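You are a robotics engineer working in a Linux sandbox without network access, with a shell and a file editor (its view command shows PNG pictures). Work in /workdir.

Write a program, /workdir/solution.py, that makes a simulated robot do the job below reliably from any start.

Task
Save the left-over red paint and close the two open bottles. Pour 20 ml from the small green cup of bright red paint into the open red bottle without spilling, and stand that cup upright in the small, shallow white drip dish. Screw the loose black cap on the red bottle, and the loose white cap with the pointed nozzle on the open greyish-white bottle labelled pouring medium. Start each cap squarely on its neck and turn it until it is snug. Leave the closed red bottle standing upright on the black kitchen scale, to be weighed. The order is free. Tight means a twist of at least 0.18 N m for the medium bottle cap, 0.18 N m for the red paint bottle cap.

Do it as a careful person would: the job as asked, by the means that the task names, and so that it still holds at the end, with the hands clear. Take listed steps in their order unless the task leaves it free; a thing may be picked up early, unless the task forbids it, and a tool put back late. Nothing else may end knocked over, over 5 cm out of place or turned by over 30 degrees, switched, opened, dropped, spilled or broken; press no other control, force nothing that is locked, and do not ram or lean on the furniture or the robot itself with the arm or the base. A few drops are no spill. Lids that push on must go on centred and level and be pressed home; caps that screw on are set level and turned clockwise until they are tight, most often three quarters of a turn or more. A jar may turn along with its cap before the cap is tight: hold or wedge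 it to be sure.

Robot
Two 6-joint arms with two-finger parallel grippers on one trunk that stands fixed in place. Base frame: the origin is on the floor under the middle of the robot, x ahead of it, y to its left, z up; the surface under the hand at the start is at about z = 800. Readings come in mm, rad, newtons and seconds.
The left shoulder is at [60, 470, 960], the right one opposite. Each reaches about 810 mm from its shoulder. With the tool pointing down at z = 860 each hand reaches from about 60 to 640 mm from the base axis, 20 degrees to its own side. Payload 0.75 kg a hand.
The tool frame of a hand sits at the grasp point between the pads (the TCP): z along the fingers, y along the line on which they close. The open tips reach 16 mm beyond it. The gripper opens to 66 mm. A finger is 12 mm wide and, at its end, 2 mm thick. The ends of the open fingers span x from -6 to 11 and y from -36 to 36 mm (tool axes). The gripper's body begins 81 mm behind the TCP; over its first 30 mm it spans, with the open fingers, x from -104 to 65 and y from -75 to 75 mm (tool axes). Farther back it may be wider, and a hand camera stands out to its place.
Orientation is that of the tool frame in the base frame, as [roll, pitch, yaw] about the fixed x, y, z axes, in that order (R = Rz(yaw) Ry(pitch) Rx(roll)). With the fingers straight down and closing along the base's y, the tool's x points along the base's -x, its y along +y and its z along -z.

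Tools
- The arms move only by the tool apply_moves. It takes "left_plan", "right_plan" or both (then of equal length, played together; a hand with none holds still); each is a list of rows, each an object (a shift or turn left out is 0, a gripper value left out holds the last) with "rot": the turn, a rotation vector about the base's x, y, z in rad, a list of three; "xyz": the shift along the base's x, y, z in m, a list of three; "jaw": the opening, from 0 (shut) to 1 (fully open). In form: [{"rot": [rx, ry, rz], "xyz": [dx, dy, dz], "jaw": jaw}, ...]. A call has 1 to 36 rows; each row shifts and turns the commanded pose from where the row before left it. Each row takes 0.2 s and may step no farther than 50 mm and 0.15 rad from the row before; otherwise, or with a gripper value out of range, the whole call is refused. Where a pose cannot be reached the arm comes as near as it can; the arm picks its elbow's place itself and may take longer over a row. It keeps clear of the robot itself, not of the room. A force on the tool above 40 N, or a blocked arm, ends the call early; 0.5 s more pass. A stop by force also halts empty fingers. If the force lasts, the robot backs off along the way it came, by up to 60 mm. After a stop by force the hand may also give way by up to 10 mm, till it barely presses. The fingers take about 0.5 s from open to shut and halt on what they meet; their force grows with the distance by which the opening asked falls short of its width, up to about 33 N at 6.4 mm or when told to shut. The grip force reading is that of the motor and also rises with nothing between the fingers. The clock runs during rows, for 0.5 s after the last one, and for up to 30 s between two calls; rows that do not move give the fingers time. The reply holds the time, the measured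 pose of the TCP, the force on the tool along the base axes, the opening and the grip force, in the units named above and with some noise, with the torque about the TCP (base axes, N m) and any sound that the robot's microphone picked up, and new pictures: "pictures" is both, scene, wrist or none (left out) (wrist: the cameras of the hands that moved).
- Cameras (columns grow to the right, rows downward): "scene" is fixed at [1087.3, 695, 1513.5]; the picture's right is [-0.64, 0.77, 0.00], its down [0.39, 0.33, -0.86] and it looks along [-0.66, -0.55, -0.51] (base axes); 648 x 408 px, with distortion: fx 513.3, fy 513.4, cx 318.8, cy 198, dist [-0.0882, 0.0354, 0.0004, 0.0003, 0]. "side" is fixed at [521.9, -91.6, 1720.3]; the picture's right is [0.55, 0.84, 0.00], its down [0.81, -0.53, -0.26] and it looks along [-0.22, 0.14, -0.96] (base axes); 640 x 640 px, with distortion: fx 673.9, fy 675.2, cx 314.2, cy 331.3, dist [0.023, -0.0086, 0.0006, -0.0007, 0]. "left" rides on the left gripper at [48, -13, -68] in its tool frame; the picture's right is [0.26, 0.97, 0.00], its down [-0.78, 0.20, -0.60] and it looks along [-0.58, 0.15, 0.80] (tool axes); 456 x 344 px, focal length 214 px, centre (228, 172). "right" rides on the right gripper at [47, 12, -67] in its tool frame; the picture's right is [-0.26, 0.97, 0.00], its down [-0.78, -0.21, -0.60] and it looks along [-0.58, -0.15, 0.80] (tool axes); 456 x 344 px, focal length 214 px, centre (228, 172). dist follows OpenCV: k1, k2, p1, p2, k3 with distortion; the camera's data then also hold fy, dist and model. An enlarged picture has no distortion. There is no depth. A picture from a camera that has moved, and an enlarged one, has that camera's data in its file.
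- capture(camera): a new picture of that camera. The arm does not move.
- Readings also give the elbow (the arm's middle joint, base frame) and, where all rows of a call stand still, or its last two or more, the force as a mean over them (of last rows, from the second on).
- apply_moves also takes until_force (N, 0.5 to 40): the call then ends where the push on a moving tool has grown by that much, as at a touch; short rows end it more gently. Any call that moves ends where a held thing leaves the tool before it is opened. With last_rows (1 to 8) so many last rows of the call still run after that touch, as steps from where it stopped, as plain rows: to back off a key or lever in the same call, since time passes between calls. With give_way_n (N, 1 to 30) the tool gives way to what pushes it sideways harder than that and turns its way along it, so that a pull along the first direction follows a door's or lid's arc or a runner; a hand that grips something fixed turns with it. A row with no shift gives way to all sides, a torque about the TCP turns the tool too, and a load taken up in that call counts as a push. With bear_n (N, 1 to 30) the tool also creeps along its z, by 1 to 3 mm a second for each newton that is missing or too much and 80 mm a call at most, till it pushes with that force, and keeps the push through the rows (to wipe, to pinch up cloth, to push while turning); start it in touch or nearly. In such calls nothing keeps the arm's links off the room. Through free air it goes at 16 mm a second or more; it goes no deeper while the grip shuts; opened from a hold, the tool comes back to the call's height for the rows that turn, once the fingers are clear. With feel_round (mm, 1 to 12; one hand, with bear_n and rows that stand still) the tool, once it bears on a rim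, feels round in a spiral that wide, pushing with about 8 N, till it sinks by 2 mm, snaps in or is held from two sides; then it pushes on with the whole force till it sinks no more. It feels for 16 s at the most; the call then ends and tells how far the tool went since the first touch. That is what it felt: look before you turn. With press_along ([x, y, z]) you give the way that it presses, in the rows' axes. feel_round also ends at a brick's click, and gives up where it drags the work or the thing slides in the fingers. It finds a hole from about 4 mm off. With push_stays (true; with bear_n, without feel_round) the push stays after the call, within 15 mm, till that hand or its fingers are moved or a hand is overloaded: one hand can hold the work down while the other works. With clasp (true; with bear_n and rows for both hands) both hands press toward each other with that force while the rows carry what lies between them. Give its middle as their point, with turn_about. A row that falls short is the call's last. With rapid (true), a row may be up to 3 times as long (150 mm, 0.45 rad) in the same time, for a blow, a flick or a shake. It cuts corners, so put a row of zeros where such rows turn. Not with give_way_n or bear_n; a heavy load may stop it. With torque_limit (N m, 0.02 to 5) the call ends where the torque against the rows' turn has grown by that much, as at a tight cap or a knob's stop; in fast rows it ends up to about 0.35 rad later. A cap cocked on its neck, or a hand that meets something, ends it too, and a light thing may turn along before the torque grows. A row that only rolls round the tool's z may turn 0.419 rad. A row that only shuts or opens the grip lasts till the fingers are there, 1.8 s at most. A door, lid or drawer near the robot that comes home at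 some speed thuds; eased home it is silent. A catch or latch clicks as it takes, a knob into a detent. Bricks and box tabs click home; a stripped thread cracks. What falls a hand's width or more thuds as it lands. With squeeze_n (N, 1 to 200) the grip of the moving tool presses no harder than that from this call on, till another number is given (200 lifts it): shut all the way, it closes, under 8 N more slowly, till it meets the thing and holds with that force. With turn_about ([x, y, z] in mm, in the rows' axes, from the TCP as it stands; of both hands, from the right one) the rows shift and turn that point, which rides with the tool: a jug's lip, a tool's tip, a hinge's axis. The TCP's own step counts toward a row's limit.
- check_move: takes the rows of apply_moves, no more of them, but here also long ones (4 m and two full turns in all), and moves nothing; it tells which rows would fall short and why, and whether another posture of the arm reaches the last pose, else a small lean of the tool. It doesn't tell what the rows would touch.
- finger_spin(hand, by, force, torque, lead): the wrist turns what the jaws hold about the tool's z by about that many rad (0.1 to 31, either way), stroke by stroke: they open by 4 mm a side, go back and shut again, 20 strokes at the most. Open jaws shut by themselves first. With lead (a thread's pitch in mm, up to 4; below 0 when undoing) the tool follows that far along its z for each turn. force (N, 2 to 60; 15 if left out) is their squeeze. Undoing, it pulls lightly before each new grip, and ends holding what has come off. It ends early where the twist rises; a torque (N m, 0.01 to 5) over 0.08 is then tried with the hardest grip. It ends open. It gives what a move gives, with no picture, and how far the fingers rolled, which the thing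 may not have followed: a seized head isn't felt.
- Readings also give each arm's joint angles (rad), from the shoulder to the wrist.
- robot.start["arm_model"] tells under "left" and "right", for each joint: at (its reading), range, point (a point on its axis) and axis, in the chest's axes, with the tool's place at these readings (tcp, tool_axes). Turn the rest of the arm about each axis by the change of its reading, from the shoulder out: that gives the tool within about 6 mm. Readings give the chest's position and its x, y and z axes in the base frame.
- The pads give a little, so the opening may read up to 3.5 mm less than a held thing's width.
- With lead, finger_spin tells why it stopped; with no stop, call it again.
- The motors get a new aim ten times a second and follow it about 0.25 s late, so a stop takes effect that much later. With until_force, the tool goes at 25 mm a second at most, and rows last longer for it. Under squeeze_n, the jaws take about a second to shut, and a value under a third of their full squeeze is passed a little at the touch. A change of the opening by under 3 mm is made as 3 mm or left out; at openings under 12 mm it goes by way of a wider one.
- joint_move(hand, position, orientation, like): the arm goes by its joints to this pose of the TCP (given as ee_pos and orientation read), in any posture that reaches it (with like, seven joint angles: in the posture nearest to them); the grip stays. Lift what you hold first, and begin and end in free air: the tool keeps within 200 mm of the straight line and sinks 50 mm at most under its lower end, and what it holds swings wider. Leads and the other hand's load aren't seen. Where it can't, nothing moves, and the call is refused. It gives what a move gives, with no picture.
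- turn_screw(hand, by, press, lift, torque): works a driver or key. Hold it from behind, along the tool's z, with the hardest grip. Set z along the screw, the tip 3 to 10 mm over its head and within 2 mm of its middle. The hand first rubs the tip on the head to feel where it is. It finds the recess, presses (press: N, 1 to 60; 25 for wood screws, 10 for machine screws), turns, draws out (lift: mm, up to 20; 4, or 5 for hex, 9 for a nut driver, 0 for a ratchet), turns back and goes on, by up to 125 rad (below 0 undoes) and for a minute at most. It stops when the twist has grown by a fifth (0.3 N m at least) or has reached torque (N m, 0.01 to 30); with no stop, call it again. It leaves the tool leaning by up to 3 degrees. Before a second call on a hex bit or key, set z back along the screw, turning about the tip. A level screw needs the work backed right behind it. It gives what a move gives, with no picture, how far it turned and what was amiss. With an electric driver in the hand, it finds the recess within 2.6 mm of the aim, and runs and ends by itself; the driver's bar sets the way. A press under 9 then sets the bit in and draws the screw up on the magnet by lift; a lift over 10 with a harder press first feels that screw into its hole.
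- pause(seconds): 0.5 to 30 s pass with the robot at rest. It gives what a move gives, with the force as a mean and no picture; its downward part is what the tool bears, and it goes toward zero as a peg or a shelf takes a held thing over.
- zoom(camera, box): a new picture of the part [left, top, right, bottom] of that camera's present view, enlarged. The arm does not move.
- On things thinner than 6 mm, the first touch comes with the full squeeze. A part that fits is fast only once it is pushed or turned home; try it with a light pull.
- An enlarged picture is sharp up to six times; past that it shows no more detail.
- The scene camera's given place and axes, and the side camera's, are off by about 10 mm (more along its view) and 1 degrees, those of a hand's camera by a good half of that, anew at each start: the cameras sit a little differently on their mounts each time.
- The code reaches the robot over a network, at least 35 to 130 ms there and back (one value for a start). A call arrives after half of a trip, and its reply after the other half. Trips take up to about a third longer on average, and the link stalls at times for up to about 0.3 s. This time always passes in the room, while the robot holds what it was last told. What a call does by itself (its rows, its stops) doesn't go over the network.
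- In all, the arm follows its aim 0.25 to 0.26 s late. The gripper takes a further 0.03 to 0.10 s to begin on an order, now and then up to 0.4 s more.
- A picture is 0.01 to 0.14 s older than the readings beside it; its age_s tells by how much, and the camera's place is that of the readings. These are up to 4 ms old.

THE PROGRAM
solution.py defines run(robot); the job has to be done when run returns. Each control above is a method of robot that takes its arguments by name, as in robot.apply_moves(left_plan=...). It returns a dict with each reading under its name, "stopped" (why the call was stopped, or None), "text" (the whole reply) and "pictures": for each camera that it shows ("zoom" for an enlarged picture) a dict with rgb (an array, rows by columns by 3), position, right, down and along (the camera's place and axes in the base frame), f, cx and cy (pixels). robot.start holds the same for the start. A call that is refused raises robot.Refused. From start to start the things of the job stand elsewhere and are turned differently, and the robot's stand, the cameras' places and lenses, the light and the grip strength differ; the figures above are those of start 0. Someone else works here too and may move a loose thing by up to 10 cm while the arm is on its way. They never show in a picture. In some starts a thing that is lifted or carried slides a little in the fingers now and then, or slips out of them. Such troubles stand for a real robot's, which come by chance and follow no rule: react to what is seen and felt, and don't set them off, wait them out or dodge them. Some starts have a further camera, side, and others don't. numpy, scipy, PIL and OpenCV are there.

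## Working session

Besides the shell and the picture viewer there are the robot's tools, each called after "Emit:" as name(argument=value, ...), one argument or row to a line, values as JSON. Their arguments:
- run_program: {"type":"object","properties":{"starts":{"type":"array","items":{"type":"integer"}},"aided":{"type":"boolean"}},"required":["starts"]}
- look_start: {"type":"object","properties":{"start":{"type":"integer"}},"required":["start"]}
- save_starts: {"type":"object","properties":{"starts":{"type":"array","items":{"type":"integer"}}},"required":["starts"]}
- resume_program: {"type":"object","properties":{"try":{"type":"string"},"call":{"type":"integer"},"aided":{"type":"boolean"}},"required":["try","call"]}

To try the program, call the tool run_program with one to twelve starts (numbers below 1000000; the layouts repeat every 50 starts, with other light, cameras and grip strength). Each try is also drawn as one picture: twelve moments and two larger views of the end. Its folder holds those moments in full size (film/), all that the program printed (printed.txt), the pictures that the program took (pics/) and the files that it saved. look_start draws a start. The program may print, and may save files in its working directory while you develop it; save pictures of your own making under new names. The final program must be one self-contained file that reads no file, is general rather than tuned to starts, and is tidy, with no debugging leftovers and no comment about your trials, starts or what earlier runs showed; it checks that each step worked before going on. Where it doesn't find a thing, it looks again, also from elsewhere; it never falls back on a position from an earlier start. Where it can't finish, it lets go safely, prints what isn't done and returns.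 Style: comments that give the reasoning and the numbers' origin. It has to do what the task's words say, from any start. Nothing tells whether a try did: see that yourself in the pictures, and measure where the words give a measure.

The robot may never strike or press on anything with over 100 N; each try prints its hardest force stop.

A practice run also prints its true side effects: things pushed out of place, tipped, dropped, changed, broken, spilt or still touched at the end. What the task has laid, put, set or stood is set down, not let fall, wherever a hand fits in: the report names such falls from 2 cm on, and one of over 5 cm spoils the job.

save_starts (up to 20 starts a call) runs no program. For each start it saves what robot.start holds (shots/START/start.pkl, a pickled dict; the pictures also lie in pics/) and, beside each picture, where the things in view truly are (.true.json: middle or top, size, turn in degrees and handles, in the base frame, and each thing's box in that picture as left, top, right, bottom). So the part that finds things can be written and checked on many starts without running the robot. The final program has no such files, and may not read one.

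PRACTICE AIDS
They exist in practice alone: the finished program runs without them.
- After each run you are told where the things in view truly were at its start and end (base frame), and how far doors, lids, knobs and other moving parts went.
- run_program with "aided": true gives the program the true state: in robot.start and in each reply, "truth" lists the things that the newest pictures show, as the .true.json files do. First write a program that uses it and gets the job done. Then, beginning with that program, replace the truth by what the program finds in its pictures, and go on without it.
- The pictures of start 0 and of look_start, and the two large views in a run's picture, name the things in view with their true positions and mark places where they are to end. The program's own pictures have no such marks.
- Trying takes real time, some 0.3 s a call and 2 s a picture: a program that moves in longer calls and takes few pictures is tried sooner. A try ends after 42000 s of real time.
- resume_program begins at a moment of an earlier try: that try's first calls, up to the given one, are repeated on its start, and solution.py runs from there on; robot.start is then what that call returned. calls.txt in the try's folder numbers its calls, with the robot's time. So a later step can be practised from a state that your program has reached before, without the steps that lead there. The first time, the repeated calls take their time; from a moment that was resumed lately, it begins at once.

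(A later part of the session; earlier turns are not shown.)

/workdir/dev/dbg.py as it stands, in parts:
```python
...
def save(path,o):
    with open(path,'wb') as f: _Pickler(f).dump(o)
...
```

```bash
cd /workdir; head -c 29000 dev/src/80_job.py
```

```text
# ---------------------------------------------------------------- handling things

class Hands:
    """Takes, carries and sets down things, and checks each of these steps."""

    def __init__(self, robot):
        self.link = Link(robot)
        self.arms = {name: Arm(self.link, name) for name in ("left", "right")}
        self.eyes = Eyes(self.link, self.arms)
        self.world = World(self.eyes)
        self.planner = None

    def travel(self, arm, goal):
        for q in Room(self.world, arm).route(goal):
            arm.swing(q)

    def park(self, arm):
        if abs(arm.parking - arm.joints).max() > 0.15:
            self.travel(arm, arm.parking)
            arm.reset(arm.parking)

    def look_closer(self):
        """Pictures from the free hands, high over the table."""
        views = []
        for arm in self.arms.values():
            if not arm.load:
                for q in survey_joints(arm):
                    self.travel(arm, q)
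                    views.append(self.eyes.look(arm))
                self.park(arm)
        return views

    def look_around(self):
        """The first time, this calibrates the cameras and the arms."""
        self.world.find_all(self.eyes.overview() if self.eyes.ready else self.eyes.survey(), self.look_closer)
        self.planner = self.planner or Planner(self.world)

    def make_reachable(self, thing, *plans):
        """For a thing at which no plan(pose) has a stance: brings it elsewhere, or a bottle out of its way."""
        for plan in plans:
            stopover = self.planner.stopover(thing, plan)
            if stopover:
                return self.bring(thing, *stopover, direct=True)
        move = self.planner.out_of_the_way(thing)
        if not move:
            raise Trouble(f"no hand can get at the {thing.name} as it stands")
        self.bring(*move, direct=True)

    def grasp(self, thing, plan, squeeze=None):
        """Closes a hand on a thing in the stance that plan(pose) chooses, and returns that arm."""
        for _ in range(5):
            stance = plan(thing.pose)
            for arm in self.planner.free_arms():
                if not stance or arm is not stance.arm:
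                    self.park(arm)
            if not stance:
                self.make_reachable(thing, plan)
                continue
            arm, back = stance.arm, drawn_back(thing, stance.grip)
            arm.jaws(OPEN)
            self.travel(arm, stance.joints)
            arm.settle(thing.pose * back, within=3)
            if self.world.refresh(arm):
                continue
            if not arm.cal.local.any():  # from the side, the hand's picture can't be matched to the table
                self.world.line_up(thing, arm)
            elif self.world.measure(thing, arm):
                continue
            # The fingertips are lined up just before they pass the thing, and again at the grip.
            arm.go(thing.pose * back.shifted(back.axis * 15), 50, within=1, height=2)
            arm.go(thing.pose * stance.grip, 50, within=1, height=1.2)
            arm.load, thing.home = thing, thing.home or thing.pose
            arm.jaws(0, squeeze or thing.squeeze)
            # The pads give up to 3.5 mm, and a paper cup some more.
            width = 2 * np.interp(stance.grip.at(PAD)[2], thing.shape.heights, thing.shape.radii.mean(1))
            if not -8 < arm.gap - width < 4:
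                raise Trouble(f"the fingers closed to {arm.gap:.0f} mm on the {width:.0f} mm wide {thing.name}")
            # Closing has drawn the thing, or the soft arm, to the middle between the fingers.
            thing.carrier, thing.held, thing.width = arm, arm.pose.inverse() * thing.pose, arm.gap
            thing.held.p[1] -= thing.held.at(UP * stance.grip.at(PAD)[2])[1]
            return arm
        raise Trouble(f"the {thing.name} can't be gripped")

    def take(self, thing, plan):
        arm = self.grasp(thing, plan)
        arm.go(arm.pose.shifted(UP * HOVER), 40, within=3)
        self.check_hold(arm)
        self.world.measure_held(thing, arm)  # what has slid down in the fingers would be dragged
        return arm

    @staticmethod
    def check_hold(arm):
        if arm.gap < arm.load.width - 6:
            raise Trouble(f"the {arm.load.name} has slipped out of the fingers")

    def carry(self, arm, goal):
        thing = arm.load
        way = Room(self.world, arm, [thing]).carry(thing, thing.held.inverse(), arm.pose, arm.joints, goal)
        if way is None:
            raise Trouble(f"there is no free way for the {thing.name}")
        for pose in way:
            arm.go(pose, 90, within=4)
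            self.check_hold(arm)

    def delivery(self, arm, place, yaws=AROUND):
        thing = arm.load
        return Room(self.world, arm, [thing]).delivery(thing, thing.held.inverse(), arm.pose, arm.joints, place, yaws)

    def put(self, arm, place, yaws=AROUND, support=None):
        """Stands the carried thing at a place, which is in the support's frame if there is one."""
        def target():
            return support.pose.at(place) if support else place
        thing = arm.load
        for _ in range(6):
            stance = self.delivery(arm, target(), yaws)
            if not stance:
                raise Trouble(f"the {thing.name} can't be set down there as it is held")
            self.carry(arm, stance.pose.shifted(UP * HOVER))
            if self.world.refresh(arm) or self.world.measure_held(thing, arm):
                continue
            if support and support.round:
                self.world.measure(support, arm)
            goal, grip = Pose(target(), stance.pose.R), thing.held.inverse()
            # Lined up closely above the dish's rim; inside it only roughly, as a jerk could lift the cup out.
            for height, within in ((13, 1), (5, 2.5)):
                arm.go(goal.shifted(UP * height) * grip, 25, within=within, height=2 * within, point=thing.held.p)
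            for _ in range(3):
                arm.line(goal.shifted(-UP * 1.5) * grip, 15)
                if thing.pose.p[2] < goal.p[2] + 1:
                    break
            self.check_hold(arm)
            # What has met something on its way down stays high, or has turned between the fingers.
            self.world.measure_held(thing, arm)
            if thing.upright and thing.pose.p[2] < goal.p[2] + 4:
                return self.release(arm)
            arm.line(arm.pose.shifted(UP * HOVER), 30)
        raise Trouble(f"the {thing.name} doesn't come to stand where it should")

    def release(self, arm):
        """Opens the hand on a standing thing, draws it back and parks it."""
        thing = arm.load
        if thing.carrier is arm:
            thing.rest, thing.carrier = self.world.stood(thing), None
        arm.jaws(OPEN)
        arm.load = None
        back = thing.pose * drawn_back(thing, thing.pose.inverse() * arm.pose)
        # At the end of its reach the arm has to draw in as well.
        ways = [back.shifted(-inward * heading(bearing(back.p - arm.kin.shoulder))) for inward in (0, 8, 20)]
        arm.line(next((way for way in ways if arm.straight(arm.pose, way, 60, arm.joints)), back), 60)
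        self.park(arm)

    def bring(self, thing, place, yaws=AROUND, support=None, direct=False):
        """Moves a thing to a place, by way of another unless direct, and sees that it stands there."""
        def target():
            return support.pose.at(place) if support else place

        def plan(pose):
            stance = self.planner.transfer(thing, pose, target(), yaws)
            if direct and not stance:
                raise Trouble(f"no hand can move the {thing.name}")
            return stance
        if thing.carrier and not self.delivery(thing.carrier, target(), yaws):
            self.set_aside(thing.carrier)
        self.put(thing.carrier or self.take(thing, plan), place, yaws, support)
        self.check_standing(thing)

    def check_standing(self, thing):
        """Where the fixed cameras don't show a thing standing as it was left, a hand looks from above."""
        try:
            self.world.measure(thing)
        except Trouble:
            stance = cheapest(cheapest(Room(self.world, arm, [thing]).grips(thing, thing.pose, TILTS[:5]))
                              for arm in self.planner.free_arms())
            if not stance:
                raise
            self.travel(stance.arm, stance.joints)
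            self.eyes.look(stance.arm)
            self.world.measure(thing, stance.arm)
            self.park(stance.arm)

    def set_aside(self, arm):
        for place in self.planner.spots(arm.load)[::2]:
            if self.delivery(arm, place):
                return self.put(arm, place)
        raise Trouble(f"there is no room to set the {arm.load.name} down")

    def let_go(self):
        """Leaves both hands empty and parked, whatever they were doing; the higher hand goes first.
        What is in the air is set down, not dropped."""
        for arm in sorted(self.arms.values(), key=lambda arm: -arm.pose.p[2]):
            thing = arm.load
            if (thing and thing.carrier is arm and arm.gap > thing.width - 6
                    and thing.pose.p[2] > self.world.on_surface(thing.pose.p, thing)[2] + 4):
                self.set_aside(arm)
            elif thing:
                self.release(arm)
            self.park(arm)


# ---------------------------------------------------------------- the job

ML = 20
DENSITY = 1.33  # g/ml, from weighing known volumes of this paint on the scale
TIGHT = 0.3  # N m: the 0.18 asked, and a margin for the running friction that the stop counts in
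# A cap drops this far (mm) over its neck to the thread, and goes down by so much more till it is tight.
DROP, THREAD = 9.4, 4.0


class Job(Hands):
    def __init__(self, robot):
        super().__init__(robot)
        self.scale, self.cup, self.dish, self.red, self.medium = map(
            self.world.things.get, ("scale", "cup", "dish", "red bottle", "medium bottle"))
        self.caps = {self.red: self.world.things["black cap"], self.medium: self.world.things["white cap"]}
        self.tare = None  # the scale's reading before any paint was poured
        self.tilted = 22  # how far the cup has been emptied (degrees); filled to 1 cm below its rim it runs at 24

    def steps(self):
        return [("find the things", self.look_around),
                ("pour 20 ml into the red bottle", self.pour),
                ("stand the cup in the dish", self.cup_to_dish),
                ("close the red bottle", partial(self.close, self.red)),
                ("stand the red bottle on the scale", self.red_to_scale),
                ("close the medium bottle", partial(self.close, self.medium)),
                ("put the medium bottle back", self.medium_home),
                ("see that all is still in place", self.last_look)]

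    def red_to_scale(self):
        if norm(self.red.pose.p - self.scale.pose.at(PAN)) > 30:
            self.bring(self.red, PAN, support=self.scale)

    def cup_to_dish(self):
        if not self.world.cup_in_dish():
            self.bring(self.cup, UP * DISH_FLOOR, support=self.dish)
        if not self.world.cup_in_dish():
            raise Trouble("the cup doesn't stand squarely in the dish")

    def medium_home(self):
        """It was only moved to be worked on, so it goes back where it stood, facing as it did."""
        home = self.medium.home
        off = self.medium.pose.minus(home)
        if norm(off[:3]) > 30 or norm(off[3:]) > 0.35:
            places = home.p + np.array(list(product((0, -15, 15), (0, -15, 15), [0])))
            for place in self.planner.free(self.medium, places, home.p, 8)[:1]:
                self.bring(self.medium, place, bearing(home.R[:, 0]) + np.array([0, -0.12, 0.12]))

    def last_look(self):
        self.look_around()
        self.cup_to_dish()
        self.red_to_scale()

    # -------- pouring

    def weigh(self, cameras):
        """The scale's reading or None, from the first of the cameras that shows it; that one moves to the front."""
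        for name in list(cameras):
            view = self.eyes.close_up(name, self.scale.pose.at(DISPLAY), 45)
            grams = view and read_display(view, self.scale.pose)
            if grams is not None:
                cameras.sort(key=lambda camera: camera != name)
                return grams
        return None

    def tip(self, arm, pouring, start, end, rate):
        """Tilts the cup from start to end (degrees) at a rate (degrees a second)."""
        tilts = start + (end - start) * arm.eased(abs(end - start) / (0.2 * rate))
        path = arm.kin.trace([pouring.cup(degrees) * self.cup.held.inverse() for degrees in tilts], arm.joints)
        if path is None:
            raise Trouble("the arm can't tilt the cup so far")
        arm.follow(path, rest=0)

    def pour(self):
        """The bottle stands on the scale, so that the scale tells how much has gone in."""
        def poured():
            for _ in range(3):
                grams = self.weigh(cameras)
                if grams is not None:
                    self.tare = grams if self.tare is None else self.tare
                    return (grams - self.tare) / DENSITY
            raise Trouble("no camera can read the scale")
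        self.red_to_scale()
        arm = self.take(self.cup, self.planner.pour_grip)
        for _ in range(4):
            room = Room(self.world, arm, [self.cup])
            best = self.planner.pouring(room, self.cup.held.inverse(), arm.pose, arm.joints)
            if not best:
                raise Trouble("the cup can't be brought to the bottle as it is held")
            _, pouring, path = best
            self.carry(arm, pouring.ready())
            if not self.world.refresh(arm):
                break
        if norm(self.red.pose.p - self.scale.pose.at(PAN)) > 50:
            raise Trouble("the red bottle no longer stands on the scale's pan")
        watcher = self.planner.free_arms()[0]
        cameras = [watcher.name, *self.eyes.fixed]
        watcher.jaws(OPEN)
        for lookout in self.planner.lookouts(watcher, arm, path):
            self.travel(watcher, lookout)
            self.eyes.look(watcher)
            if self.weigh(cameras[:1]) is not None:
                break
        for doses in count():
            ml = poured()  # this reading is sure, since the cup is too far off to touch the bottle
            if ml > ML - 2:
                print(f"{ml:.1f} ml poured")
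                return self.park(watcher)
            if doses == 3:
                raise Trouble(f"only {ml:.0f} ml have arrived in the bottle")
            self.world.measure(self.red, arm, watcher)
            self.world.measure_held(self.cup, arm, watcher)
            arm.go(pouring.cup(0) * self.cup.held.inverse(), 30, within=2)
            self.dose(arm, pouring, poured, ml)
            arm.line(pouring.ready() * self.cup.held.inverse(), 30)

    def dose(self, arm, pouring, poured, first):
        """Tilts in steps till paint runs; what has run out at that tilt then tells the tilt for the
        rest. No step is under 6 degrees, because the thick paint stalls at the lip after smaller ones."""
        tilt, ml = 0, first
        self.tilted -= 4  # the cup may sit a little differently than the last time
        try:
            while ml < ML - 2:
                if self.tilted >= Pouring.TILT[-1]:
                    raise Trouble(f"the cup is empty after {ml:.0f} ml")
                rest = ML + 1 - ml  # the last millilitre above the lip hardly runs; the scale ends the pour
                self.tilted = max(self.tilted + 6, pouring.tilt_for(self.tilted, rest) if ml > first + 1.5 else 0)
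                self.tip(arm, pouring, tilt, self.tilted, 8)
                tilt = self.tilted
                arm.settle(pouring.cup(tilt) * self.cup.held.inverse(), 2, self.cup.held.at(Pouring.LIP), tries=2)
                self.check_hold(arm)
                readings = [ml]
                while ml < ML and (len(readings) < 4 or readings[-1] > readings[-3] + 0.5):
                    if len(readings) > 1:
                        self.link.call("pause", seconds=0.7)
                    readings.append(poured())
                    # What still runs while the cup is tilted back weighs in at 0.4 of the last gain, up to 1 ml.
                    ml = max(readings[-2], readings[-1] + min(1, 0.4 * (readings[-1] - readings[-2])))
        finally:
            # Tilted back a little, the cup stays over the mouth till the last drops have fallen.
            self.tip(arm, pouring, tilt, max(tilt - 15, 0), 20)
            self.link.call("pause", seconds=3)
            self.tip(arm, pouring, max(tilt - 15, 0), 0, 12)

    # -------- closing

    def close(self, bottle):
        """One hand holds the bottle on the table, since it would turn along, and the other screws."""
        cap = self.caps[bottle]
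        for _ in range(4):
            works = self.planner.work_places(bottle, cap)
            _, place, holder, turner, fetch = works[0]
            if cap.joined or fetch(cap.pose):
                break
            self.make_reachable(cap, *[work.fetch for work in works])
        if place is not None:
            self.bring(bottle, place)
        self.grasp(bottle, partial(self.planner.side_hold, holder, bottle), 28)
        holder.line(holder.pose.shifted(-UP * 3), 15)  # the soft arm would let the bottle float
        if cap.joined:
            self.over_cap(bottle, cap, turner)
        else:
            self.take(cap, partial(self.planner.cap_grip, turner, cap, [], []))
            self.start_cap(bottle, cap, turner)
        self.tighten(bottle, cap, turner)
        self.release(turner)
        self.release(holder)
        self.check_standing(bottle)

    def start_cap(self, bottle, cap, turner):
        """Sets the cap squarely on the neck and gives it half a turn; from then on it is part of the bottle."""
        def sunk():
            return (bottle.pose.at(UP * bottle.shape.height) - cap.pose.p)[2]
        for _ in range(3):
            # The hand stops short, where its camera still sees the mouth beyond the cap.
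            top = self.planner.on_neck(turner, cap, bottle.pose.at(UP * bottle.shape.height))
            self.carry(turner, top.shifted(UP * 25 - top.R[:, 0] * 25) * cap.held)
            self.eyes.look(turner)
            self.world.measure_held(cap, turner)
            if cap.held.axis @ -UP < np.cos(0.08) or norm(cap.held.p[:2]) > 4:
                raise Trouble(f"the {cap.name} sits askew in the fingers")
            self.world.measure(bottle, turner)
            top = top.shifted(bottle.pose.at(UP * bottle.shape.height) - (top * cap.held).p)
            for height in (12, 4):
                turner.go(top.shifted(UP * height), 25, within=0.9, height=2.5, point=cap.held.p, tries=3)
            turner.line(top.shifted(-UP * 3), 10)
            self.check_hold(turner)
            turner.jaws(0)
            turner.bear(6)
            if sunk() < DROP - 4:  # with under a millimetre of play, it can catch on the rim
                turner.bear(6, feel_round=4)
            if sunk() > DROP - 4:
                # A cap that is on straight runs freely for well over half a turn; a cocked one jams.
                start = turner.rolled
                if not self.screw(turner, 2.5):
                    bottle.put_on(cap, bottle.shape.height - DROP - THREAD)
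                    turner.load = bottle
                    return
                turner.bear(2, start - turner.rolled - 0.1)
            turner.relax()
            turner.line(top.shifted(UP * 20), 20)
        raise Trouble(f"the {cap.name} won't go on squarely")

    def over_cap(self, bottle, cap, turner):
        """Brings the open hand round a cap that is already on its neck."""
        top = self.planner.on_neck(turner, cap, bottle.pose.at(UP * (bottle.shape.height - cap.shape.height + 2)))
        above = turner.kin.inverse(top.shifted(UP * (cap.shape.height + 10)))
        if above is None:
            raise Trouble(f"the {cap.name} is out of reach")
        turner.jaws(OPEN)
        self.travel(turner, above)
        turner.load = bottle
        turner.go(top, 40, height=1.5)

    @staticmethod
    def screw(turner, angle):
        """Turns a cap clockwise under a light push, which follows the thread down; says whether its
        twist reached TIGHT."""
        stopped = turner.bear(5, angle, torque_limit=TIGHT)
        if stopped and "torque grew" not in stopped:
            raise Trouble(f"the {turner.name} arm was {stopped}")
        return bool(stopped)

    def tighten(self, bottle, cap, turner):
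        """Turns stroke by stroke. A cap that binds in the fingers can feign a stop, so each stop is tried
        with a fresh grip and a slow stroke; as that begins without twist, it also feels all of it."""
        stopped = False
        for _ in range(7):
            turner.jaws(0)
            if abs(turner.gap - 2 * cap.shape.radius) > 4:
                raise Trouble(f"the fingers don't hold the {cap.name}")
            start, trial = turner.rolled, stopped
            stopped = self.screw(turner, 1.8 if trial else min(3.5, STROKE - start))
            tight = trial and stopped and turner.rolled < start + 0.3  # the wrist and the pads give less than that
            turner.relax()
            if tight:
                return
            turner.jaws(2 * cap.shape.radius + 14)
            turner.play([turner.command - turner.roll(STROKE + turner.rolled)])
            # The fingertips must stay above the cap's edge, or they would grip the bottle's shoulder.
            foot = bottle.pose.at(UP * (bottle.shape.height - cap.shape.height + 1))
            turner.settle(self.planner.on_neck(turner, cap, foot), within=2.5)
        raise Trouble(f"the {cap.name} turns and turns without getting tight")


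def run(robot):
    """Whatever goes wrong in a step, the robot sets down what it holds, looks at everything anew and
    takes the step up from how things stand then; after eight such tries in a row it gives up."""
    job = Job(robot)
    steps, failures = job.steps(), 0
    while steps and failures < 8:
        name, step = steps[0]
        try:
            if failures:
                job.let_go()
                job.look_around()
            step()
            steps, failures = steps[1:], 0
        except Exception as trouble:
            print(f"Trying to {name}: {trouble}")
            failures += 1
    if steps:
        try:
            job.let_go()
        except Exception as trouble:
            print(f"Keeping hold rather than dropping anything: {trouble}")
        print("Not done: " + "; ".join(name for name, _ in steps))
```

```bash
cd /workdir; tail -c +29001 dev/src/80_job.py
```

```text
(no output)
```

```bash
cd /workdir; sed -n 48,62p runs/050_start432/calls.txt | cut -c1-260; ls runs/050_start432/pics | head -60; tail -4 runs/050_start432/printed.txt
```

```text
48 135.0 s apply_moves
49 137.0 s apply_moves
50 138.2 s apply_moves
51 139.4 s apply_moves
52 139.5 s zoom
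53 139.6 s zoom
54 140.0 s zoom
55 147.0 s apply_moves
56 150.0 s apply_moves
57 151.2 s apply_moves
58 153.4 s apply_moves
59 156.0 s apply_moves
60 158.6 s apply_moves
61 162.1 s apply_moves
62 162.9 s joint_move
000_left.json
000_left.png
000_right.json
000_right.png
000_scene.json
000_scene.png
000_side.json
000_side.png
003_zoom.json
003_zoom.png
004_zoom.json
004_zoom.png
005_zoom.json
005_zoom.png
006_zoom.json
006_zoom.png
009_left.json
009_left.png
011_left.json
011_left.png
014_left.json
014_left.png
016_left.json
016_left.png
020_right.json
020_right.png
023_right.json
023_right.png
026_right.json
026_right.png
028_right.json
028_right.png
031_scene.json
031_scene.png
032_zoom.json
032_zoom.png
033_zoom.json
033_zoom.png
034_zoom.json
034_zoom.png
035_zoom.json
035_zoom.png
039_left.json
039_left.png
040_side.json
040_side.png
041_scene.json
041_scene.png
042_zoom.json
042_zoom.png
043_zoom.json
043_zoom.png
044_zoom.json
044_zoom.png
061_zoom.json
061_zoom.png
062_zoom.json
062_zoom.png
063_zoom.json
063_zoom.png
Trying to pour 20 ml into the red bottle: the red bottle is not seen standing anywhere in reach
Trying to pour 20 ml into the red bottle: the red bottle is not seen standing anywhere in reach
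Trying to pour 20 ml into the red bottle: the red bottle is not seen standing anywhere in reach
Not done: pour 20 ml into the red bottle; stand the cup in the dish; close the red bottle; stand the red bottle on the scale; close the medium bottle; put the medium bottle back; see that all is still in place
```

```bash
cd /workdir; python3 -m py_compile solution.py && echo compiles; grep -nE "open\(|np\.load|pickle|truth|imwrite|\.save\(|TODO|debug|start [0-9]|trial run|earlier run" solution.py; awk 'length>120' solution.py | wc -l; for s in 419 432 444; do cmp solution.py runs/050_start$s/solution.py && echo "ran as is: $s"; done
```

```text
compiles
1242:    def in_the_open(self, thing):
0
ran as is: 419
ran as is: 432
ran as is: 444
```

Emit:
run_program(
  starts=[528,532,536,537,539,540,541,542,543,545,506,548],
)

```text
start 528: the program ran to its end; ended at 978 s after 572 calls; force stops 0; side effects: none; picture: runs/052_start528/film.png
truly, at the start (base frame, mm): red paint cup middle [386.0, 94.0, 827.0], turned -177.0 degrees; red paint bottle middle [415.0, 1.0, 874.0], turned 9.0 degrees; shallow drip dish middle [569.0, 168.0, 806.0], turned -67.0 degrees; pouring medium bottle middle [452.0, -183.0, 880.0], turned -7.0 degrees; kitchen scale pan top [398.0, 300.0, 818.0], turned -90.0 degrees; red paint bottle cap middle [360.0, -90.0, 808.0], turned -90.0 degrees; medium bottle cap middle [370.0, -200.0, 823.0], turned -90.0 degrees; kitchen scale tare button middle [294.0, 245.0, 819.0], slid to -0.0 (shut 0.0, open 2.0); kitchen scale middle [380.0, 300.0, 809.0], turned -90.0 degrees
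truly, at the end (base frame, mm): red paint cup middle [565.0, 169.0, 831.0], turned 157.0 degrees; red paint bottle middle [400.0, 299.0, 892.0], turned 31.0 degrees; shallow drip dish middle [567.0, 169.0, 806.0], turned -67.0 degrees; pouring medium bottle middle [450.0, -183.0, 880.0], turned -7.0 degrees; red paint bottle cap middle [400.0, 299.0, 962.0], turned -125.0 degrees; small empty cup middle [300.0, -610.0, 827.0], turned -90.0 degrees; kitchen scale middle [380.0, 300.0, 809.0], turned -90.0 degrees; medium bottle cap middle [450.0, -183.0, 972.0], turned 128.0 degrees; kitchen scale tare button middle [294.0, 245.0, 819.0], slid to -0.0 (shut 0.0, open 2.0); turntable middle [400.0, 730.0, 866.0], turned to -0.0 degrees (shut 0.0, open 360.0); turntable base middle [400.0, 730.0, 826.0], turned -90.0 degrees; empty pouring cup middle [620.0, 520.0, 842.0], turned -90.0 degrees; yellow paint bottle cap middle [340.0, -880.0, 944.0], turned -89.0 degrees; air hose middle [591.0, -566.0, 804.0]
truly, parts that move: kitchen scale tare button slides from 0 (shut) to 2 (open) mm: -0 at the start, -0 to -0 on the way, -0 at the end; turntable turns from 0 (shut) to 360 (open) degrees: -0 at the start, -0 to -0 on the way, -0 at the end; airbrush trigger slides from 0 (shut) to 4 (open) mm: -0 at the start, -0 to -0 on the way, -0 at the end
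19.5 ml poured

start 532: the program ran to its end; ended at 856 s after 507 calls; force stops 0; side effects: none; picture: runs/052_start532/film.png
truly, at the start (base frame, mm): red paint cup middle [456.0, 81.0, 827.0], turned -151.0 degrees; red paint bottle middle [366.0, 13.0, 874.0], turned -22.0 degrees; shallow drip dish middle [606.0, 171.0, 806.0], turned -23.0 degrees; pouring medium bottle middle [537.0, -147.0, 880.0], turned -31.0 degrees; kitchen scale pan top [448.0, 250.0, 818.0], turned -90.0 degrees; kitchen scale tare button middle [344.0, 195.0, 819.0], slid to -0.0 (shut 0.0, open 2.0); red paint bottle cap middle [410.0, -140.0, 808.0], turned -90.0 degrees; medium bottle cap middle [420.0, -250.0, 823.0], turned -90.0 degrees; kitchen scale middle [430.0, 250.0, 809.0], turned -90.0 degrees
truly, at the end (base frame, mm): red paint cup middle [604.0, 172.0, 831.0], turned 163.0 degrees; red paint bottle middle [450.0, 248.0, 892.0], turned -3.0 degrees; shallow drip dish middle [606.0, 171.0, 806.0], turned -23.0 degrees; pouring medium bottle middle [538.0, -148.0, 880.0], turned -23.0 degrees; kitchen scale pan top [448.0, 250.0, 818.0], turned -90.0 degrees; red paint bottle cap middle [450.0, 248.0, 962.0], turned -150.0 degrees; small empty cup middle [350.0, -660.0, 827.0], turned -90.0 degrees; turntable middle [450.0, 680.0, 866.0], turned to -0.0 degrees (shut 0.0, open 360.0); kitchen scale middle [430.0, 250.0, 809.0], turned -90.0 degrees; turntable base middle [450.0, 680.0, 826.0], turned -90.0 degrees; kitchen scale tare button middle [344.0, 195.0, 819.0], slid to -0.0 (shut 0.0, open 2.0); medium bottle cap middle [538.0, -148.0, 972.0], turned 134.0 degrees
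truly, parts that move: kitchen scale tare button slides from 0 (shut) to 2 (open) mm: -0 at the start, -0 to -0 on the way, -0 at the end; turntable turns from 0 (shut) to 360 (open) degrees: -0 at the start, -0 to -0 on the way, -0 at the end; airbrush trigger slides from 0 (shut) to 4 (open) mm: -0 at the start, -0 to -0 on the way, -0 at the end
20.3 ml poured

start 536: the program ran to its end; ended at 1010 s after 604 calls; force stops 0; side effects: none; picture: runs/052_start536/film.png
truly, at the start (base frame, mm): red paint cup middle [337.0, 118.0, 827.0], turned 149.0 degrees; red paint bottle middle [389.0, 15.0, 874.0], turned 81.0 degrees; shallow drip dish middle [675.0, 132.0, 806.0], turned 25.0 degrees; pouring medium bottle middle [539.0, -128.0, 880.0], turned 100.0 degrees; kitchen scale pan top [448.0, 300.0, 818.0], turned -90.0 degrees; red paint bottle cap middle [410.0, -90.0, 808.0], turned -90.0 degrees; kitchen scale tare button middle [344.0, 245.0, 819.0], slid to -0.0 (shut 0.0, open 2.0); medium bottle cap middle [420.0, -200.0, 823.0], turned -90.0 degrees; kitchen scale middle [430.0, 300.0, 809.0], turned -90.0 degrees
truly, at the end (base frame, mm): red paint cup middle [673.0, 132.0, 831.0], turned -179.0 degrees; red paint bottle middle [451.0, 301.0, 892.0], turned 112.0 degrees; shallow drip dish middle [675.0, 132.0, 806.0], turned 25.0 degrees; pouring medium bottle middle [539.0, -127.0, 880.0], turned 99.0 degrees; kitchen scale pan top [448.0, 300.0, 818.0], turned -90.0 degrees; red paint bottle cap middle [451.0, 301.0, 962.0], turned 58.0 degrees; small empty cup middle [350.0, -610.0, 827.0], turned -90.0 degrees; kitchen scale middle [430.0, 300.0, 809.0], turned -90.0 degrees; kitchen scale tare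 button middle [344.0, 245.0, 819.0], slid to -0.0 (shut 0.0, open 2.0); turntable middle [450.0, 730.0, 866.0], turned to -0.0 degrees (shut 0.0, open 360.0); turntable base middle [450.0, 730.0, 826.0], turned -90.0 degrees; medium bottle cap middle [539.0, -127.0, 972.0], turned 149.0 degrees
truly, parts that move: kitchen scale tare button slides from 0 (shut) to 2 (open) mm: -0 at the start, -0 to -0 on the way, -0 at the end; turntable turns from 0 (shut) to 360 (open) degrees: -0 at the start, -0 to -0 on the way, -0 at the end; airbrush trigger slides from 0 (shut) to 4 (open) mm: -0 at the start, -0 to -0 on the way, -0 at the end
21.1 ml poured

start 537: the program ran to its end; ended at 1027 s after 605 calls; force stops 0; side effects: none; picture: runs/052_start537/film.png
truly, at the start (base frame, mm): red paint cup middle [305.0, 144.0, 827.0], turned 105.0 degrees; red paint bottle middle [443.0, -64.0, 874.0], turned 170.0 degrees; shallow drip dish middle [440.0, 141.0, 806.0], turned -73.0 degrees; pouring medium bottle middle [484.0, -218.0, 880.0], turned -30.0 degrees; kitchen scale pan top [398.0, 300.0, 818.0], turned -90.0 degrees; medium bottle cap middle [370.0, -200.0, 823.0], turned -90.0 degrees; red paint bottle cap middle [360.0, -90.0, 808.0], turned -90.0 degrees; kitchen scale middle [380.0, 300.0, 809.0], turned -90.0 degrees; kitchen scale tare button middle [294.0, 245.0, 819.0], slid to -0.0 (shut 0.0, open 2.0); turntable middle [400.0, 730.0, 866.0], turned to -0.0 degrees (shut 0.0, open 360.0); turntable base middle [400.0, 730.0, 826.0], turned -90.0 degrees
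truly, at the end (base frame, mm): red paint cup middle [440.0, 142.0, 831.0], turned 79.0 degrees; red paint bottle middle [399.0, 298.0, 892.0], turned -174.0 degrees; shallow drip dish middle [440.0, 141.0, 806.0], turned -73.0 degrees; pouring medium bottle middle [485.0, -219.0, 880.0], turned -39.0 degrees; kitchen scale pan top [398.0, 300.0, 818.0], turned -90.0 degrees; red paint bottle cap middle [399.0, 298.0, 962.0], turned -116.0 degrees; small empty cup middle [300.0, -610.0, 827.0], turned -90.0 degrees; medium bottle cap middle [485.0, -219.0, 972.0], turned 121.0 degrees; kitchen scale middle [380.0, 300.0, 809.0], turned -90.0 degrees; kitchen scale tare button middle [294.0, 245.0, 819.0], slid to -0.0 (shut 0.0, open 2.0); turntable middle [400.0, 730.0, 866.0], turned to -0.0 degrees (shut 0.0, open 360.0); turntable base middle [400.0, 730.0, 826.0], turned -90.0 degrees; empty pouring cup middle [620.0, 520.0, 842.0], turned -90.0 degrees; air hose middle [591.0, -566.0, 804.0]
truly, parts that move: kitchen scale tare button slides from 0 (shut) to 2 (open) mm: -0 at the start, -0 to -0 on the way, -0 at the end; turntable turns from 0 (shut) to 360 (open) degrees: -0 at the start, -0 to -0 on the way, -0 at the end; airbrush trigger slides from 0 (shut) to 4 (open) mm: -0 at the start, -0 to -0 on the way, -0 at the end
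20.3 ml poured
Trying to close the medium bottle: the right arm was stopped in row 8 (right hand): the held thing left the tool; the commanded pose is now the measured one

start 539: the program ran to its end; ended at 1099 s after 637 calls; force stops 0; side effects: none; picture: runs/052_start539/film.png
truly, at the start (base frame, mm): red paint cup middle [337.0, 67.0, 827.0], turned -28.0 degrees; red paint bottle middle [396.0, -54.0, 874.0], turned -130.0 degrees; shallow drip dish middle [485.0, 104.0, 806.0], turned 86.0 degrees; pouring medium bottle middle [467.0, -320.0, 880.0], turned 110.0 degrees; kitchen scale pan top [448.0, 250.0, 818.0], turned -90.0 degrees; red paint bottle cap middle [410.0, -140.0, 808.0], turned -90.0 degrees; turntable middle [450.0, 680.0, 866.0], turned to -0.0 degrees (shut 0.0, open 360.0); medium bottle cap middle [420.0, -250.0, 823.0], turned -90.0 degrees; kitchen scale middle [430.0, 250.0, 809.0], turned -90.0 degrees; turntable base middle [450.0, 680.0, 826.0], turned -90.0 degrees; kitchen scale tare button middle [344.0, 195.0, 819.0], slid to -0.0 (shut 0.0, open 2.0)
truly, at the end (base frame, mm): red paint cup middle [486.0, 103.0, 831.0], turned 19.0 degrees; red paint bottle middle [449.0, 249.0, 892.0], turned -105.0 degrees; shallow drip dish middle [485.0, 103.0, 806.0], turned 86.0 degrees; pouring medium bottle middle [467.0, -319.0, 880.0], turned 107.0 degrees; kitchen scale pan top [448.0, 250.0, 818.0], turned -90.0 degrees; medium bottle cap middle [467.0, -319.0, 972.0], turned 154.0 degrees; red paint bottle cap middle [449.0, 249.0, 962.0], turned 168.0 degrees; small empty cup middle [350.0, -660.0, 827.0], turned -90.0 degrees; turntable middle [450.0, 680.0, 866.0], turned to -0.0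 degrees (shut 0.0, open 360.0); kitchen scale middle [430.0, 250.0, 809.0], turned -90.0 degrees; turntable base middle [450.0, 680.0, 826.0], turned -90.0 degrees; kitchen scale tare button middle [344.0, 195.0, 819.0], slid to -0.0 (shut 0.0, open 2.0)
truly, parts that move: turntable turns from 0 (shut) to 360 (open) degrees: -0 at the start, -0 to -0 on the way, -0 at the end; kitchen scale tare button slides from 0 (shut) to 2 (open) mm: -0 at the start, -0 to -0 on the way, -0 at the end; airbrush trigger slides from 0 (shut) to 4 (open) mm: -0 at the start, -0 to -0 on the way, -0 at the end
19.5 ml poured
Trying to close the medium bottle: the left arm fell short of its aim
Trying to put the medium bottle back: the right arm was stopped in row 11 (right hand): the held thing left the tool; the commanded pose is now the measured one

start 540: the program ran to its end; ended at 1356 s after 813 calls; force stops 0; side effects: none; picture: runs/052_start540/film.png
truly, at the start (base frame, mm): red paint cup middle [435.0, 135.0, 827.0], turned -152.0 degrees; red paint bottle middle [433.0, -79.0, 874.0], turned 157.0 degrees; shallow drip dish middle [593.0, 109.0, 806.0], turned -139.0 degrees; pouring medium bottle middle [479.0, -260.0, 880.0], turned 38.0 degrees; kitchen scale pan top [398.0, 300.0, 818.0], turned -90.0 degrees; red paint bottle cap middle [360.0, -90.0, 808.0], turned -90.0 degrees; medium bottle cap middle [370.0, -200.0, 823.0], turned -90.0 degrees; kitchen scale tare button middle [294.0, 245.0, 819.0], slid to -0.0 (shut 0.0, open 2.0); kitchen scale middle [380.0, 300.0, 809.0], turned -90.0 degrees
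truly, at the end (base frame, mm): red paint cup middle [592.0, 108.0, 831.0], turned 140.0 degrees; red paint bottle middle [399.0, 298.0, 892.0], turned -175.0 degrees; shallow drip dish middle [593.0, 108.0, 806.0], turned -139.0 degrees; pouring medium bottle middle [481.0, -260.0, 880.0], turned 32.0 degrees; kitchen scale pan top [398.0, 300.0, 818.0], turned -90.0 degrees; red paint bottle cap middle [399.0, 298.0, 962.0], turned 14.0 degrees; medium bottle cap middle [481.0, -260.0, 972.0], turned 121.0 degrees; small empty cup middle [300.0, -610.0, 827.0], turned -90.0 degrees; kitchen scale middle [380.0, 300.0, 809.0], turned -90.0 degrees; kitchen scale tare button middle [294.0, 245.0, 819.0], slid to -0.0 (shut 0.0, open 2.0); turntable middle [400.0, 730.0, 866.0], turned to -0.0 degrees (shut 0.0, open 360.0); turntable base middle [400.0, 730.0, 826.0], turned -90.0 degrees; empty pouring cup middle [620.0, 520.0, 842.0], turned -90.0 degrees; air hose middle [591.0, -565.0, 804.0]
truly, parts that move: kitchen scale tare button slides from 0 (shut) to 2 (open) mm: -0 at the start, -0 to -0 on the way, -0 at the end; turntable turns from 0 (shut) to 360 (open) degrees: -0 at the start, -0 to -0 on the way, -0 at the end; airbrush trigger slides from 0 (shut) to 4 (open) mm: -0 at the start, -0 to -0 on the way, -0 at the end
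20.3 ml poured
Trying to close the red bottle: the black cap sits askew in the fingers
Trying to close the red bottle: the black cap sits askew in the fingers

start 541: the program ran to its end; ended at 825 s after 479 calls; force stops 0; side effects: none; picture: runs/052_start541/film.png
truly, at the start (base frame, mm): red paint cup middle [371.0, 117.0, 827.0], turned 161.0 degrees; red paint bottle middle [402.0, 5.0, 874.0], turned 178.0 degrees; shallow drip dish middle [539.0, 94.0, 806.0], turned 29.0 degrees; pouring medium bottle middle [452.0, -139.0, 880.0], turned -154.0 degrees; kitchen scale pan top [398.0, 250.0, 818.0], turned -90.0 degrees; red paint bottle cap middle [360.0, -140.0, 808.0], turned -90.0 degrees; medium bottle cap middle [370.0, -250.0, 823.0], turned -90.0 degrees; kitchen scale tare button middle [294.0, 195.0, 819.0], slid to -0.0 (shut 0.0, open 2.0); kitchen scale middle [380.0, 250.0, 809.0], turned -90.0 degrees
truly, at the end (base frame, mm): red paint cup middle [537.0, 95.0, 831.0], turned 157.0 degrees; red paint bottle middle [399.0, 249.0, 892.0], turned -151.0 degrees; shallow drip dish middle [538.0, 94.0, 806.0], turned 28.0 degrees; pouring medium bottle middle [449.0, -142.0, 880.0], turned -158.0 degrees; kitchen scale pan top [398.0, 250.0, 818.0], turned -90.0 degrees; red paint bottle cap middle [399.0, 249.0, 962.0], turned -163.0 degrees; turntable middle [400.0, 680.0, 866.0], turned to -0.0 degrees (shut 0.0, open 360.0); small empty cup middle [300.0, -660.0, 827.0], turned -90.0 degrees; turntable base middle [400.0, 680.0, 826.0], turned -90.0 degrees; kitchen scale middle [380.0, 250.0, 809.0], turned -90.0 degrees; medium bottle cap middle [449.0, -142.0, 972.0], turned 176.0 degrees;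 kitchen scale tare button middle [294.0, 195.0, 819.0], slid to -0.0 (shut 0.0, open 2.0); empty pouring cup middle [620.0, 470.0, 842.0], turned -90.0 degrees
truly, parts that move: kitchen scale tare button slides from 0 (shut) to 2 (open) mm: -0 at the start, -0 to -0 on the way, -0 at the end; turntable turns from 0 (shut) to 360 (open) degrees: -0 at the start, -0 to -0 on the way, -0 at the end; airbrush trigger slides from 0 (shut) to 4 (open) mm: -0 at the start, -0 to -0 on the way, -0 at the end
20.3 ml poured

start 542: the program ran to its end; ended at 876 s after 546 calls; force stops 0; side effects: none; picture: runs/052_start542/film.png
truly, at the start (base frame, mm): red paint cup middle [286.0, 110.0, 827.0], turned 139.0 degrees; red paint bottle middle [453.0, 9.0, 874.0], turned 100.0 degrees; shallow drip dish middle [569.0, 92.0, 806.0], turned 26.0 degrees; pouring medium bottle middle [483.0, -89.0, 880.0], turned -100.0 degrees; kitchen scale pan top [398.0, 300.0, 818.0], turned -90.0 degrees; red paint bottle cap middle [360.0, -90.0, 808.0], turned -90.0 degrees; kitchen scale tare button middle [294.0, 245.0, 819.0], slid to -0.0 (shut 0.0, open 2.0); medium bottle cap middle [370.0, -200.0, 823.0], turned -90.0 degrees; kitchen scale middle [380.0, 300.0, 809.0], turned -90.0 degrees
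truly, at the end (base frame, mm): red paint cup middle [569.0, 93.0, 831.0], turned 154.0 degrees; red paint bottle middle [398.0, 299.0, 892.0], turned 106.0 degrees; shallow drip dish middle [570.0, 92.0, 806.0], turned 26.0 degrees; pouring medium bottle middle [483.0, -88.0, 880.0], turned -97.0 degrees; kitchen scale pan top [398.0, 300.0, 818.0], turned -90.0 degrees; red paint bottle cap middle [398.0, 299.0, 962.0], turned -66.0 degrees; small empty cup middle [300.0, -610.0, 827.0], turned -90.0 degrees; kitchen scale middle [380.0, 300.0, 809.0], turned -90.0 degrees; kitchen scale tare button middle [294.0, 245.0, 819.0], slid to -0.0 (shut 0.0, open 2.0); turntable middle [400.0, 730.0, 866.0], turned to -0.0 degrees (shut 0.0, open 360.0); turntable base middle [400.0, 730.0, 826.0], turned -90.0 degrees; empty pouring cup middle [620.0, 520.0, 842.0], turned -90.0 degrees; air hose middle [591.0, -565.0, 804.0]; yellow paint bottle cap middle [340.0, -880.0, 944.0], turned -89.0 degrees
truly, parts that move: kitchen scale tare button slides from 0 (shut) to 2 (open) mm: -0 at the start, -0 to -0 on the way, -0 at the end; turntable turns from 0 (shut) to 360 (open) degrees: -0 at the start, -0 to -0 on the way, -0 at the end; airbrush trigger slides from 0 (shut) to 4 (open) mm: -0 at the start, -0 to -0 on the way, -0 at the end
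21.1 ml poured

start 543: the program ran to its end; ended at 973 s after 572 calls; force stops 0; side effects: none; picture: runs/052_start543/film.png
truly, at the start (base frame, mm): red paint cup middle [448.0, 115.0, 827.0], turned 82.0 degrees; red paint bottle middle [407.0, -20.0, 874.0], turned -30.0 degrees; shallow drip dish middle [600.0, 50.0, 806.0], turned -94.0 degrees; pouring medium bottle middle [569.0, -227.0, 880.0], turned -36.0 degrees; kitchen scale pan top [498.0, 250.0, 818.0], turned -90.0 degrees; red paint bottle cap middle [460.0, -140.0, 808.0], turned -90.0 degrees; turntable middle [500.0, 680.0, 866.0], turned to -0.0 degrees (shut 0.0, open 360.0); medium bottle cap middle [470.0, -250.0, 823.0], turned -90.0 degrees; kitchen scale tare button middle [394.0, 195.0, 819.0], slid to -0.0 (shut 0.0, open 2.0); kitchen scale middle [480.0, 250.0, 809.0], turned -90.0 degrees
truly, at the end (base frame, mm): red paint cup middle [601.0, 50.0, 831.0], turned -19.0 degrees; red paint bottle middle [498.0, 249.0, 892.0], turned -12.0 degrees; shallow drip dish middle [599.0, 51.0, 806.0], turned -94.0 degrees; pouring medium bottle middle [570.0, -228.0, 880.0], turned -35.0 degrees; red paint bottle cap middle [498.0, 249.0, 962.0], turned -117.0 degrees; small empty cup middle [400.0, -660.0, 827.0], turned -90.0 degrees; turntable middle [500.0, 680.0, 866.0], turned to -0.0 degrees (shut 0.0, open 360.0); medium bottle cap middle [570.0, -228.0, 972.0], turned 153.0 degrees; kitchen scale tare button middle [394.0, 195.0, 819.0], slid to -0.0 (shut 0.0, open 2.0); kitchen scale middle [480.0, 250.0, 809.0], turned -90.0 degrees; turntable base middle [500.0, 680.0, 826.0], turned -90.0 degrees
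truly, parts that move: turntable turns from 0 (shut) to 360 (open) degrees: -0 at the start, -0 to -0 on the way, -0 at the end; kitchen scale tare button slides from 0 (shut) to 2 (open) mm: -0 at the start, -0 to -0 on the way, -0 at the end; airbrush trigger slides from 0 (shut) to 4 (open) mm: -0 at the start, -0 to -0 on the way, -0 at the end
20.3 ml poured

start 545: the program ran to its end; ended at 929 s after 548 calls; force stops 0; side effects: none; picture: runs/052_start545/film.png
truly, at the start (base frame, mm): red paint cup middle [311.0, 48.0, 827.0], turned 45.0 degrees; red paint bottle middle [395.0, -56.0, 874.0], turned -82.0 degrees; shallow drip dish middle [487.0, 8.0, 806.0], turned -108.0 degrees; pouring medium bottle middle [496.0, -307.0, 880.0], turned -85.0 degrees; kitchen scale pan top [448.0, 250.0, 818.0], turned -90.0 degrees; red paint bottle cap middle [410.0, -140.0, 808.0], turned -90.0 degrees; medium bottle cap middle [420.0, -250.0, 823.0], turned -90.0 degrees; turntable middle [450.0, 680.0, 866.0], turned to -0.0 degrees (shut 0.0, open 360.0); kitchen scale middle [430.0, 250.0, 809.0], turned -90.0 degrees; turntable base middle [450.0, 680.0, 826.0], turned -90.0 degrees; kitchen scale tare button middle [344.0, 195.0, 819.0], slid to -0.0 (shut 0.0, open 2.0)
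truly, at the end (base frame, mm): red paint cup middle [487.0, 6.0, 831.0], turned 120.0 degrees; red paint bottle middle [451.0, 248.0, 892.0], turned -74.0 degrees; shallow drip dish middle [488.0, 7.0, 806.0], turned -107.0 degrees; pouring medium bottle middle [496.0, -307.0, 880.0], turned -90.0 degrees; kitchen scale pan top [448.0, 250.0, 818.0], turned -90.0 degrees; medium bottle cap middle [496.0, -307.0, 972.0], turned 132.0 degrees; red paint bottle cap middle [451.0, 248.0, 962.0], turned -158.0 degrees; small empty cup middle [350.0, -660.0, 827.0], turned -90.0 degrees; turntable middle [450.0, 680.0, 866.0], turned to -0.0 degrees (shut 0.0, open 360.0); kitchen scale middle [430.0, 250.0, 809.0], turned -90.0 degrees; turntable base middle [450.0, 680.0, 826.0], turned -90.0 degrees; kitchen scale tare button middle [344.0, 195.0, 819.0], slid to -0.0 (shut 0.0, open 2.0)
truly, parts that move: turntable turns from 0 (shut) to 360 (open) degrees: -0 at the start, -0 to -0 on the way, -0 at the end; kitchen scale tare button slides from 0 (shut) to 2 (open) mm: -0 at the start, -0 to -0 on the way, -0 at the end; airbrush trigger slides from 0 (shut) to 4 (open) mm: -0 at the start, -0 to -0 on the way, -0 at the end
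20.3 ml poured

start 506: the program ran to its end; ended at 978 s after 591 calls; force stops 0; side effects: none; picture: runs/052_start506/film.png
truly, at the start (base frame, mm): red paint cup middle [374.0, 81.0, 827.0], turned 139.0 degrees; red paint bottle middle [473.0, 43.0, 874.0], turned 159.0 degrees; shallow drip dish middle [452.0, 171.0, 806.0], turned -89.0 degrees; pouring medium bottle middle [516.0, -197.0, 880.0], turned 8.0 degrees; kitchen scale pan top [448.0, 300.0, 818.0], turned -90.0 degrees; kitchen scale tare button middle [344.0, 245.0, 819.0], slid to -0.0 (shut 0.0, open 2.0); red paint bottle cap middle [410.0, -90.0, 808.0], turned -90.0 degrees; medium bottle cap middle [420.0, -200.0, 823.0], turned -90.0 degrees; kitchen scale middle [430.0, 300.0, 809.0], turned -90.0 degrees
truly, at the end (base frame, mm): red paint cup middle [450.0, 171.0, 831.0], turned -159.0 degrees; red paint bottle middle [449.0, 297.0, 892.0], turned 178.0 degrees; shallow drip dish middle [452.0, 171.0, 806.0], turned -90.0 degrees; pouring medium bottle middle [516.0, -197.0, 880.0], turned 5.0 degrees; red paint bottle cap middle [449.0, 297.0, 962.0], turned -117.0 degrees; small empty cup middle [350.0, -610.0, 827.0], turned -90.0 degrees; kitchen scale middle [430.0, 300.0, 809.0], turned -90.0 degrees; kitchen scale tare button middle [344.0, 245.0, 819.0], slid to -0.0 (shut 0.0, open 2.0); medium bottle cap middle [516.0, -197.0, 972.0], turned 149.0 degrees
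truly, parts that move: kitchen scale tare button slides from 0 (shut) to 2 (open) mm: -0 at the start, -0 to -0 on the way, -0 at the end; turntable turns from 0 (shut) to 360 (open) degrees: -0 at the start, -0 to -0 on the way, -0 at the end; airbrush trigger slides from 0 (shut) to 4 (open) mm: -0 at the start, -0 to -0 on the way, -0 at the end
19.5 ml poured
Trying to stand the red bottle on the scale: the left arm was stopped in row 7 (left hand): the held thing left the tool; the commanded pose is now the measured one

start 548: the program ran to its end; ended at 913 s after 534 calls; force stops 0; side effects: none; picture: runs/052_start548/film.png
truly, at the start (base frame, mm): red paint cup middle [309.0, 142.0, 827.0], turned 59.0 degrees; red paint bottle middle [378.0, 18.0, 874.0], turned 61.0 degrees; shallow drip dish middle [554.0, 136.0, 806.0], turned 57.0 degrees; pouring medium bottle middle [482.0, -205.0, 880.0], turned -111.0 degrees; kitchen scale pan top [398.0, 300.0, 818.0], turned -90.0 degrees; red paint bottle cap middle [360.0, -90.0, 808.0], turned -90.0 degrees; kitchen scale tare button middle [294.0, 245.0, 819.0], slid to -0.0 (shut 0.0, open 2.0); medium bottle cap middle [370.0, -200.0, 823.0], turned -90.0 degrees; kitchen scale middle [380.0, 300.0, 809.0], turned -90.0 degrees
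truly, at the end (base frame, mm): red paint cup middle [554.0, 138.0, 831.0], turned 101.0 degrees; red paint bottle middle [398.0, 299.0, 892.0], turned 82.0 degrees; shallow drip dish middle [554.0, 136.0, 806.0], turned 57.0 degrees; pouring medium bottle middle [483.0, -204.0, 880.0], turned -111.0 degrees; kitchen scale pan top [398.0, 300.0, 818.0], turned -90.0 degrees; red paint bottle cap middle [398.0, 299.0, 962.0], turned -91.0 degrees; small empty cup middle [300.0, -610.0, 827.0], turned -90.0 degrees; medium bottle cap middle [483.0, -204.0, 972.0], turned 151.0 degrees; kitchen scale middle [380.0, 300.0, 809.0], turned -90.0 degrees; kitchen scale tare button middle [294.0, 245.0, 819.0], slid to -0.0 (shut 0.0, open 2.0); turntable middle [400.0, 730.0, 866.0], turned to -0.0 degrees (shut 0.0, open 360.0); air hose middle [591.0, -565.0, 804.0]
truly, parts that move: kitchen scale tare button slides from 0 (shut) to 2 (open) mm: -0 at the start, -0 to -0 on the way, -0 at the end; turntable turns from 0 (shut) to 360 (open) degrees: -0 at the start, -0 to -0 on the way, -0 at the end; airbrush trigger slides from 0 (shut) to 4 (open) mm: -0 at the start, -0 to -0 on the way, -0 at the end
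20.3 ml poured
```

```bash
cd /workdir; cmp solution.py runs/052_start548/solution.py && echo "final file = the one that ran"; python3 - <<'E'
import glob
from PIL import Image, ImageDraw
for name, starts in (("a",(528,532,536,537,539,540)),("b",(541,542,543,545,506,548))):
    ims=[]
    for s in starts:
        f=sorted(glob.glob(f'runs/052_start{s}/film/11_*.png'))[0]
        im=Image.open(f).convert('RGB'); ImageDraw.Draw(im).text((5,5),str(s),fill=(255,255,0)); ims.append(im)
    w,h=ims[0].size
    M=Image.new('RGB',(3*w,2*h))
    for i,im in enumerate(ims): M.paste(im.resize((w,h)),((i%3)*w,(i//3)*h))
    M.save(f'dev/ends_052{name}.png')
E
grep -l "Not done" runs/052_start*/printed.txt || echo "no 'Not done' in this batch"; echo; grep -H "Trying" runs/05[02]_start*/printed.txt | grep -v "not seen standing" | cut -c1-170; echo; cat runs/05[02]_start*/printed.txt | grep "ml poured" | sort | uniq -c
```

```text
final file = the one that ran
no 'Not done' in this batch

runs/050_start422/printed.txt:Trying to close the medium bottle: the right arm was stopped in row 2 (right hand): the held thing left the tool; the commanded pose is now 
runs/050_start425/printed.txt:Trying to close the medium bottle: the right arm was stopped in row 7 (right hand): the held thing left the tool; the commanded pose is now 
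runs/050_start427/printed.txt:Trying to stand the cup in the dish: the cup can't be set down there as it is held
runs/050_start427/printed.txt:Trying to close the medium bottle: the right arm was stopped in row 1 (right hand): the held thing left the tool; the commanded pose is now 
runs/050_start432/printed.txt:Trying to pour 20 ml into the red bottle: the left arm was stopped in row 8 (left hand): the held thing left the tool; the commanded pose is
runs/052_start506/printed.txt:Trying to stand the red bottle on the scale: the left arm was stopped in row 7 (left hand): the held thing left the tool; the commanded pose
runs/052_start537/printed.txt:Trying to close the medium bottle: the right arm was stopped in row 8 (right hand): the held thing left the tool; the commanded pose is now 
runs/052_start539/printed.txt:Trying to close the medium bottle: the left arm fell short of its aim
runs/052_start539/printed.txt:Trying to put the medium bottle back: the right arm was stopped in row 11 (right hand): the held thing left the tool; the commanded pose is 
runs/052_start540/printed.txt:Trying to close the red bottle: the black cap sits askew in the fingers
runs/052_start540/printed.txt:Trying to close the red bottle: the black cap sits askew in the fingers

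      1 18.8 ml poured
      4 19.5 ml poured
     13 20.3 ml poured
      5 21.1 ml poured
```

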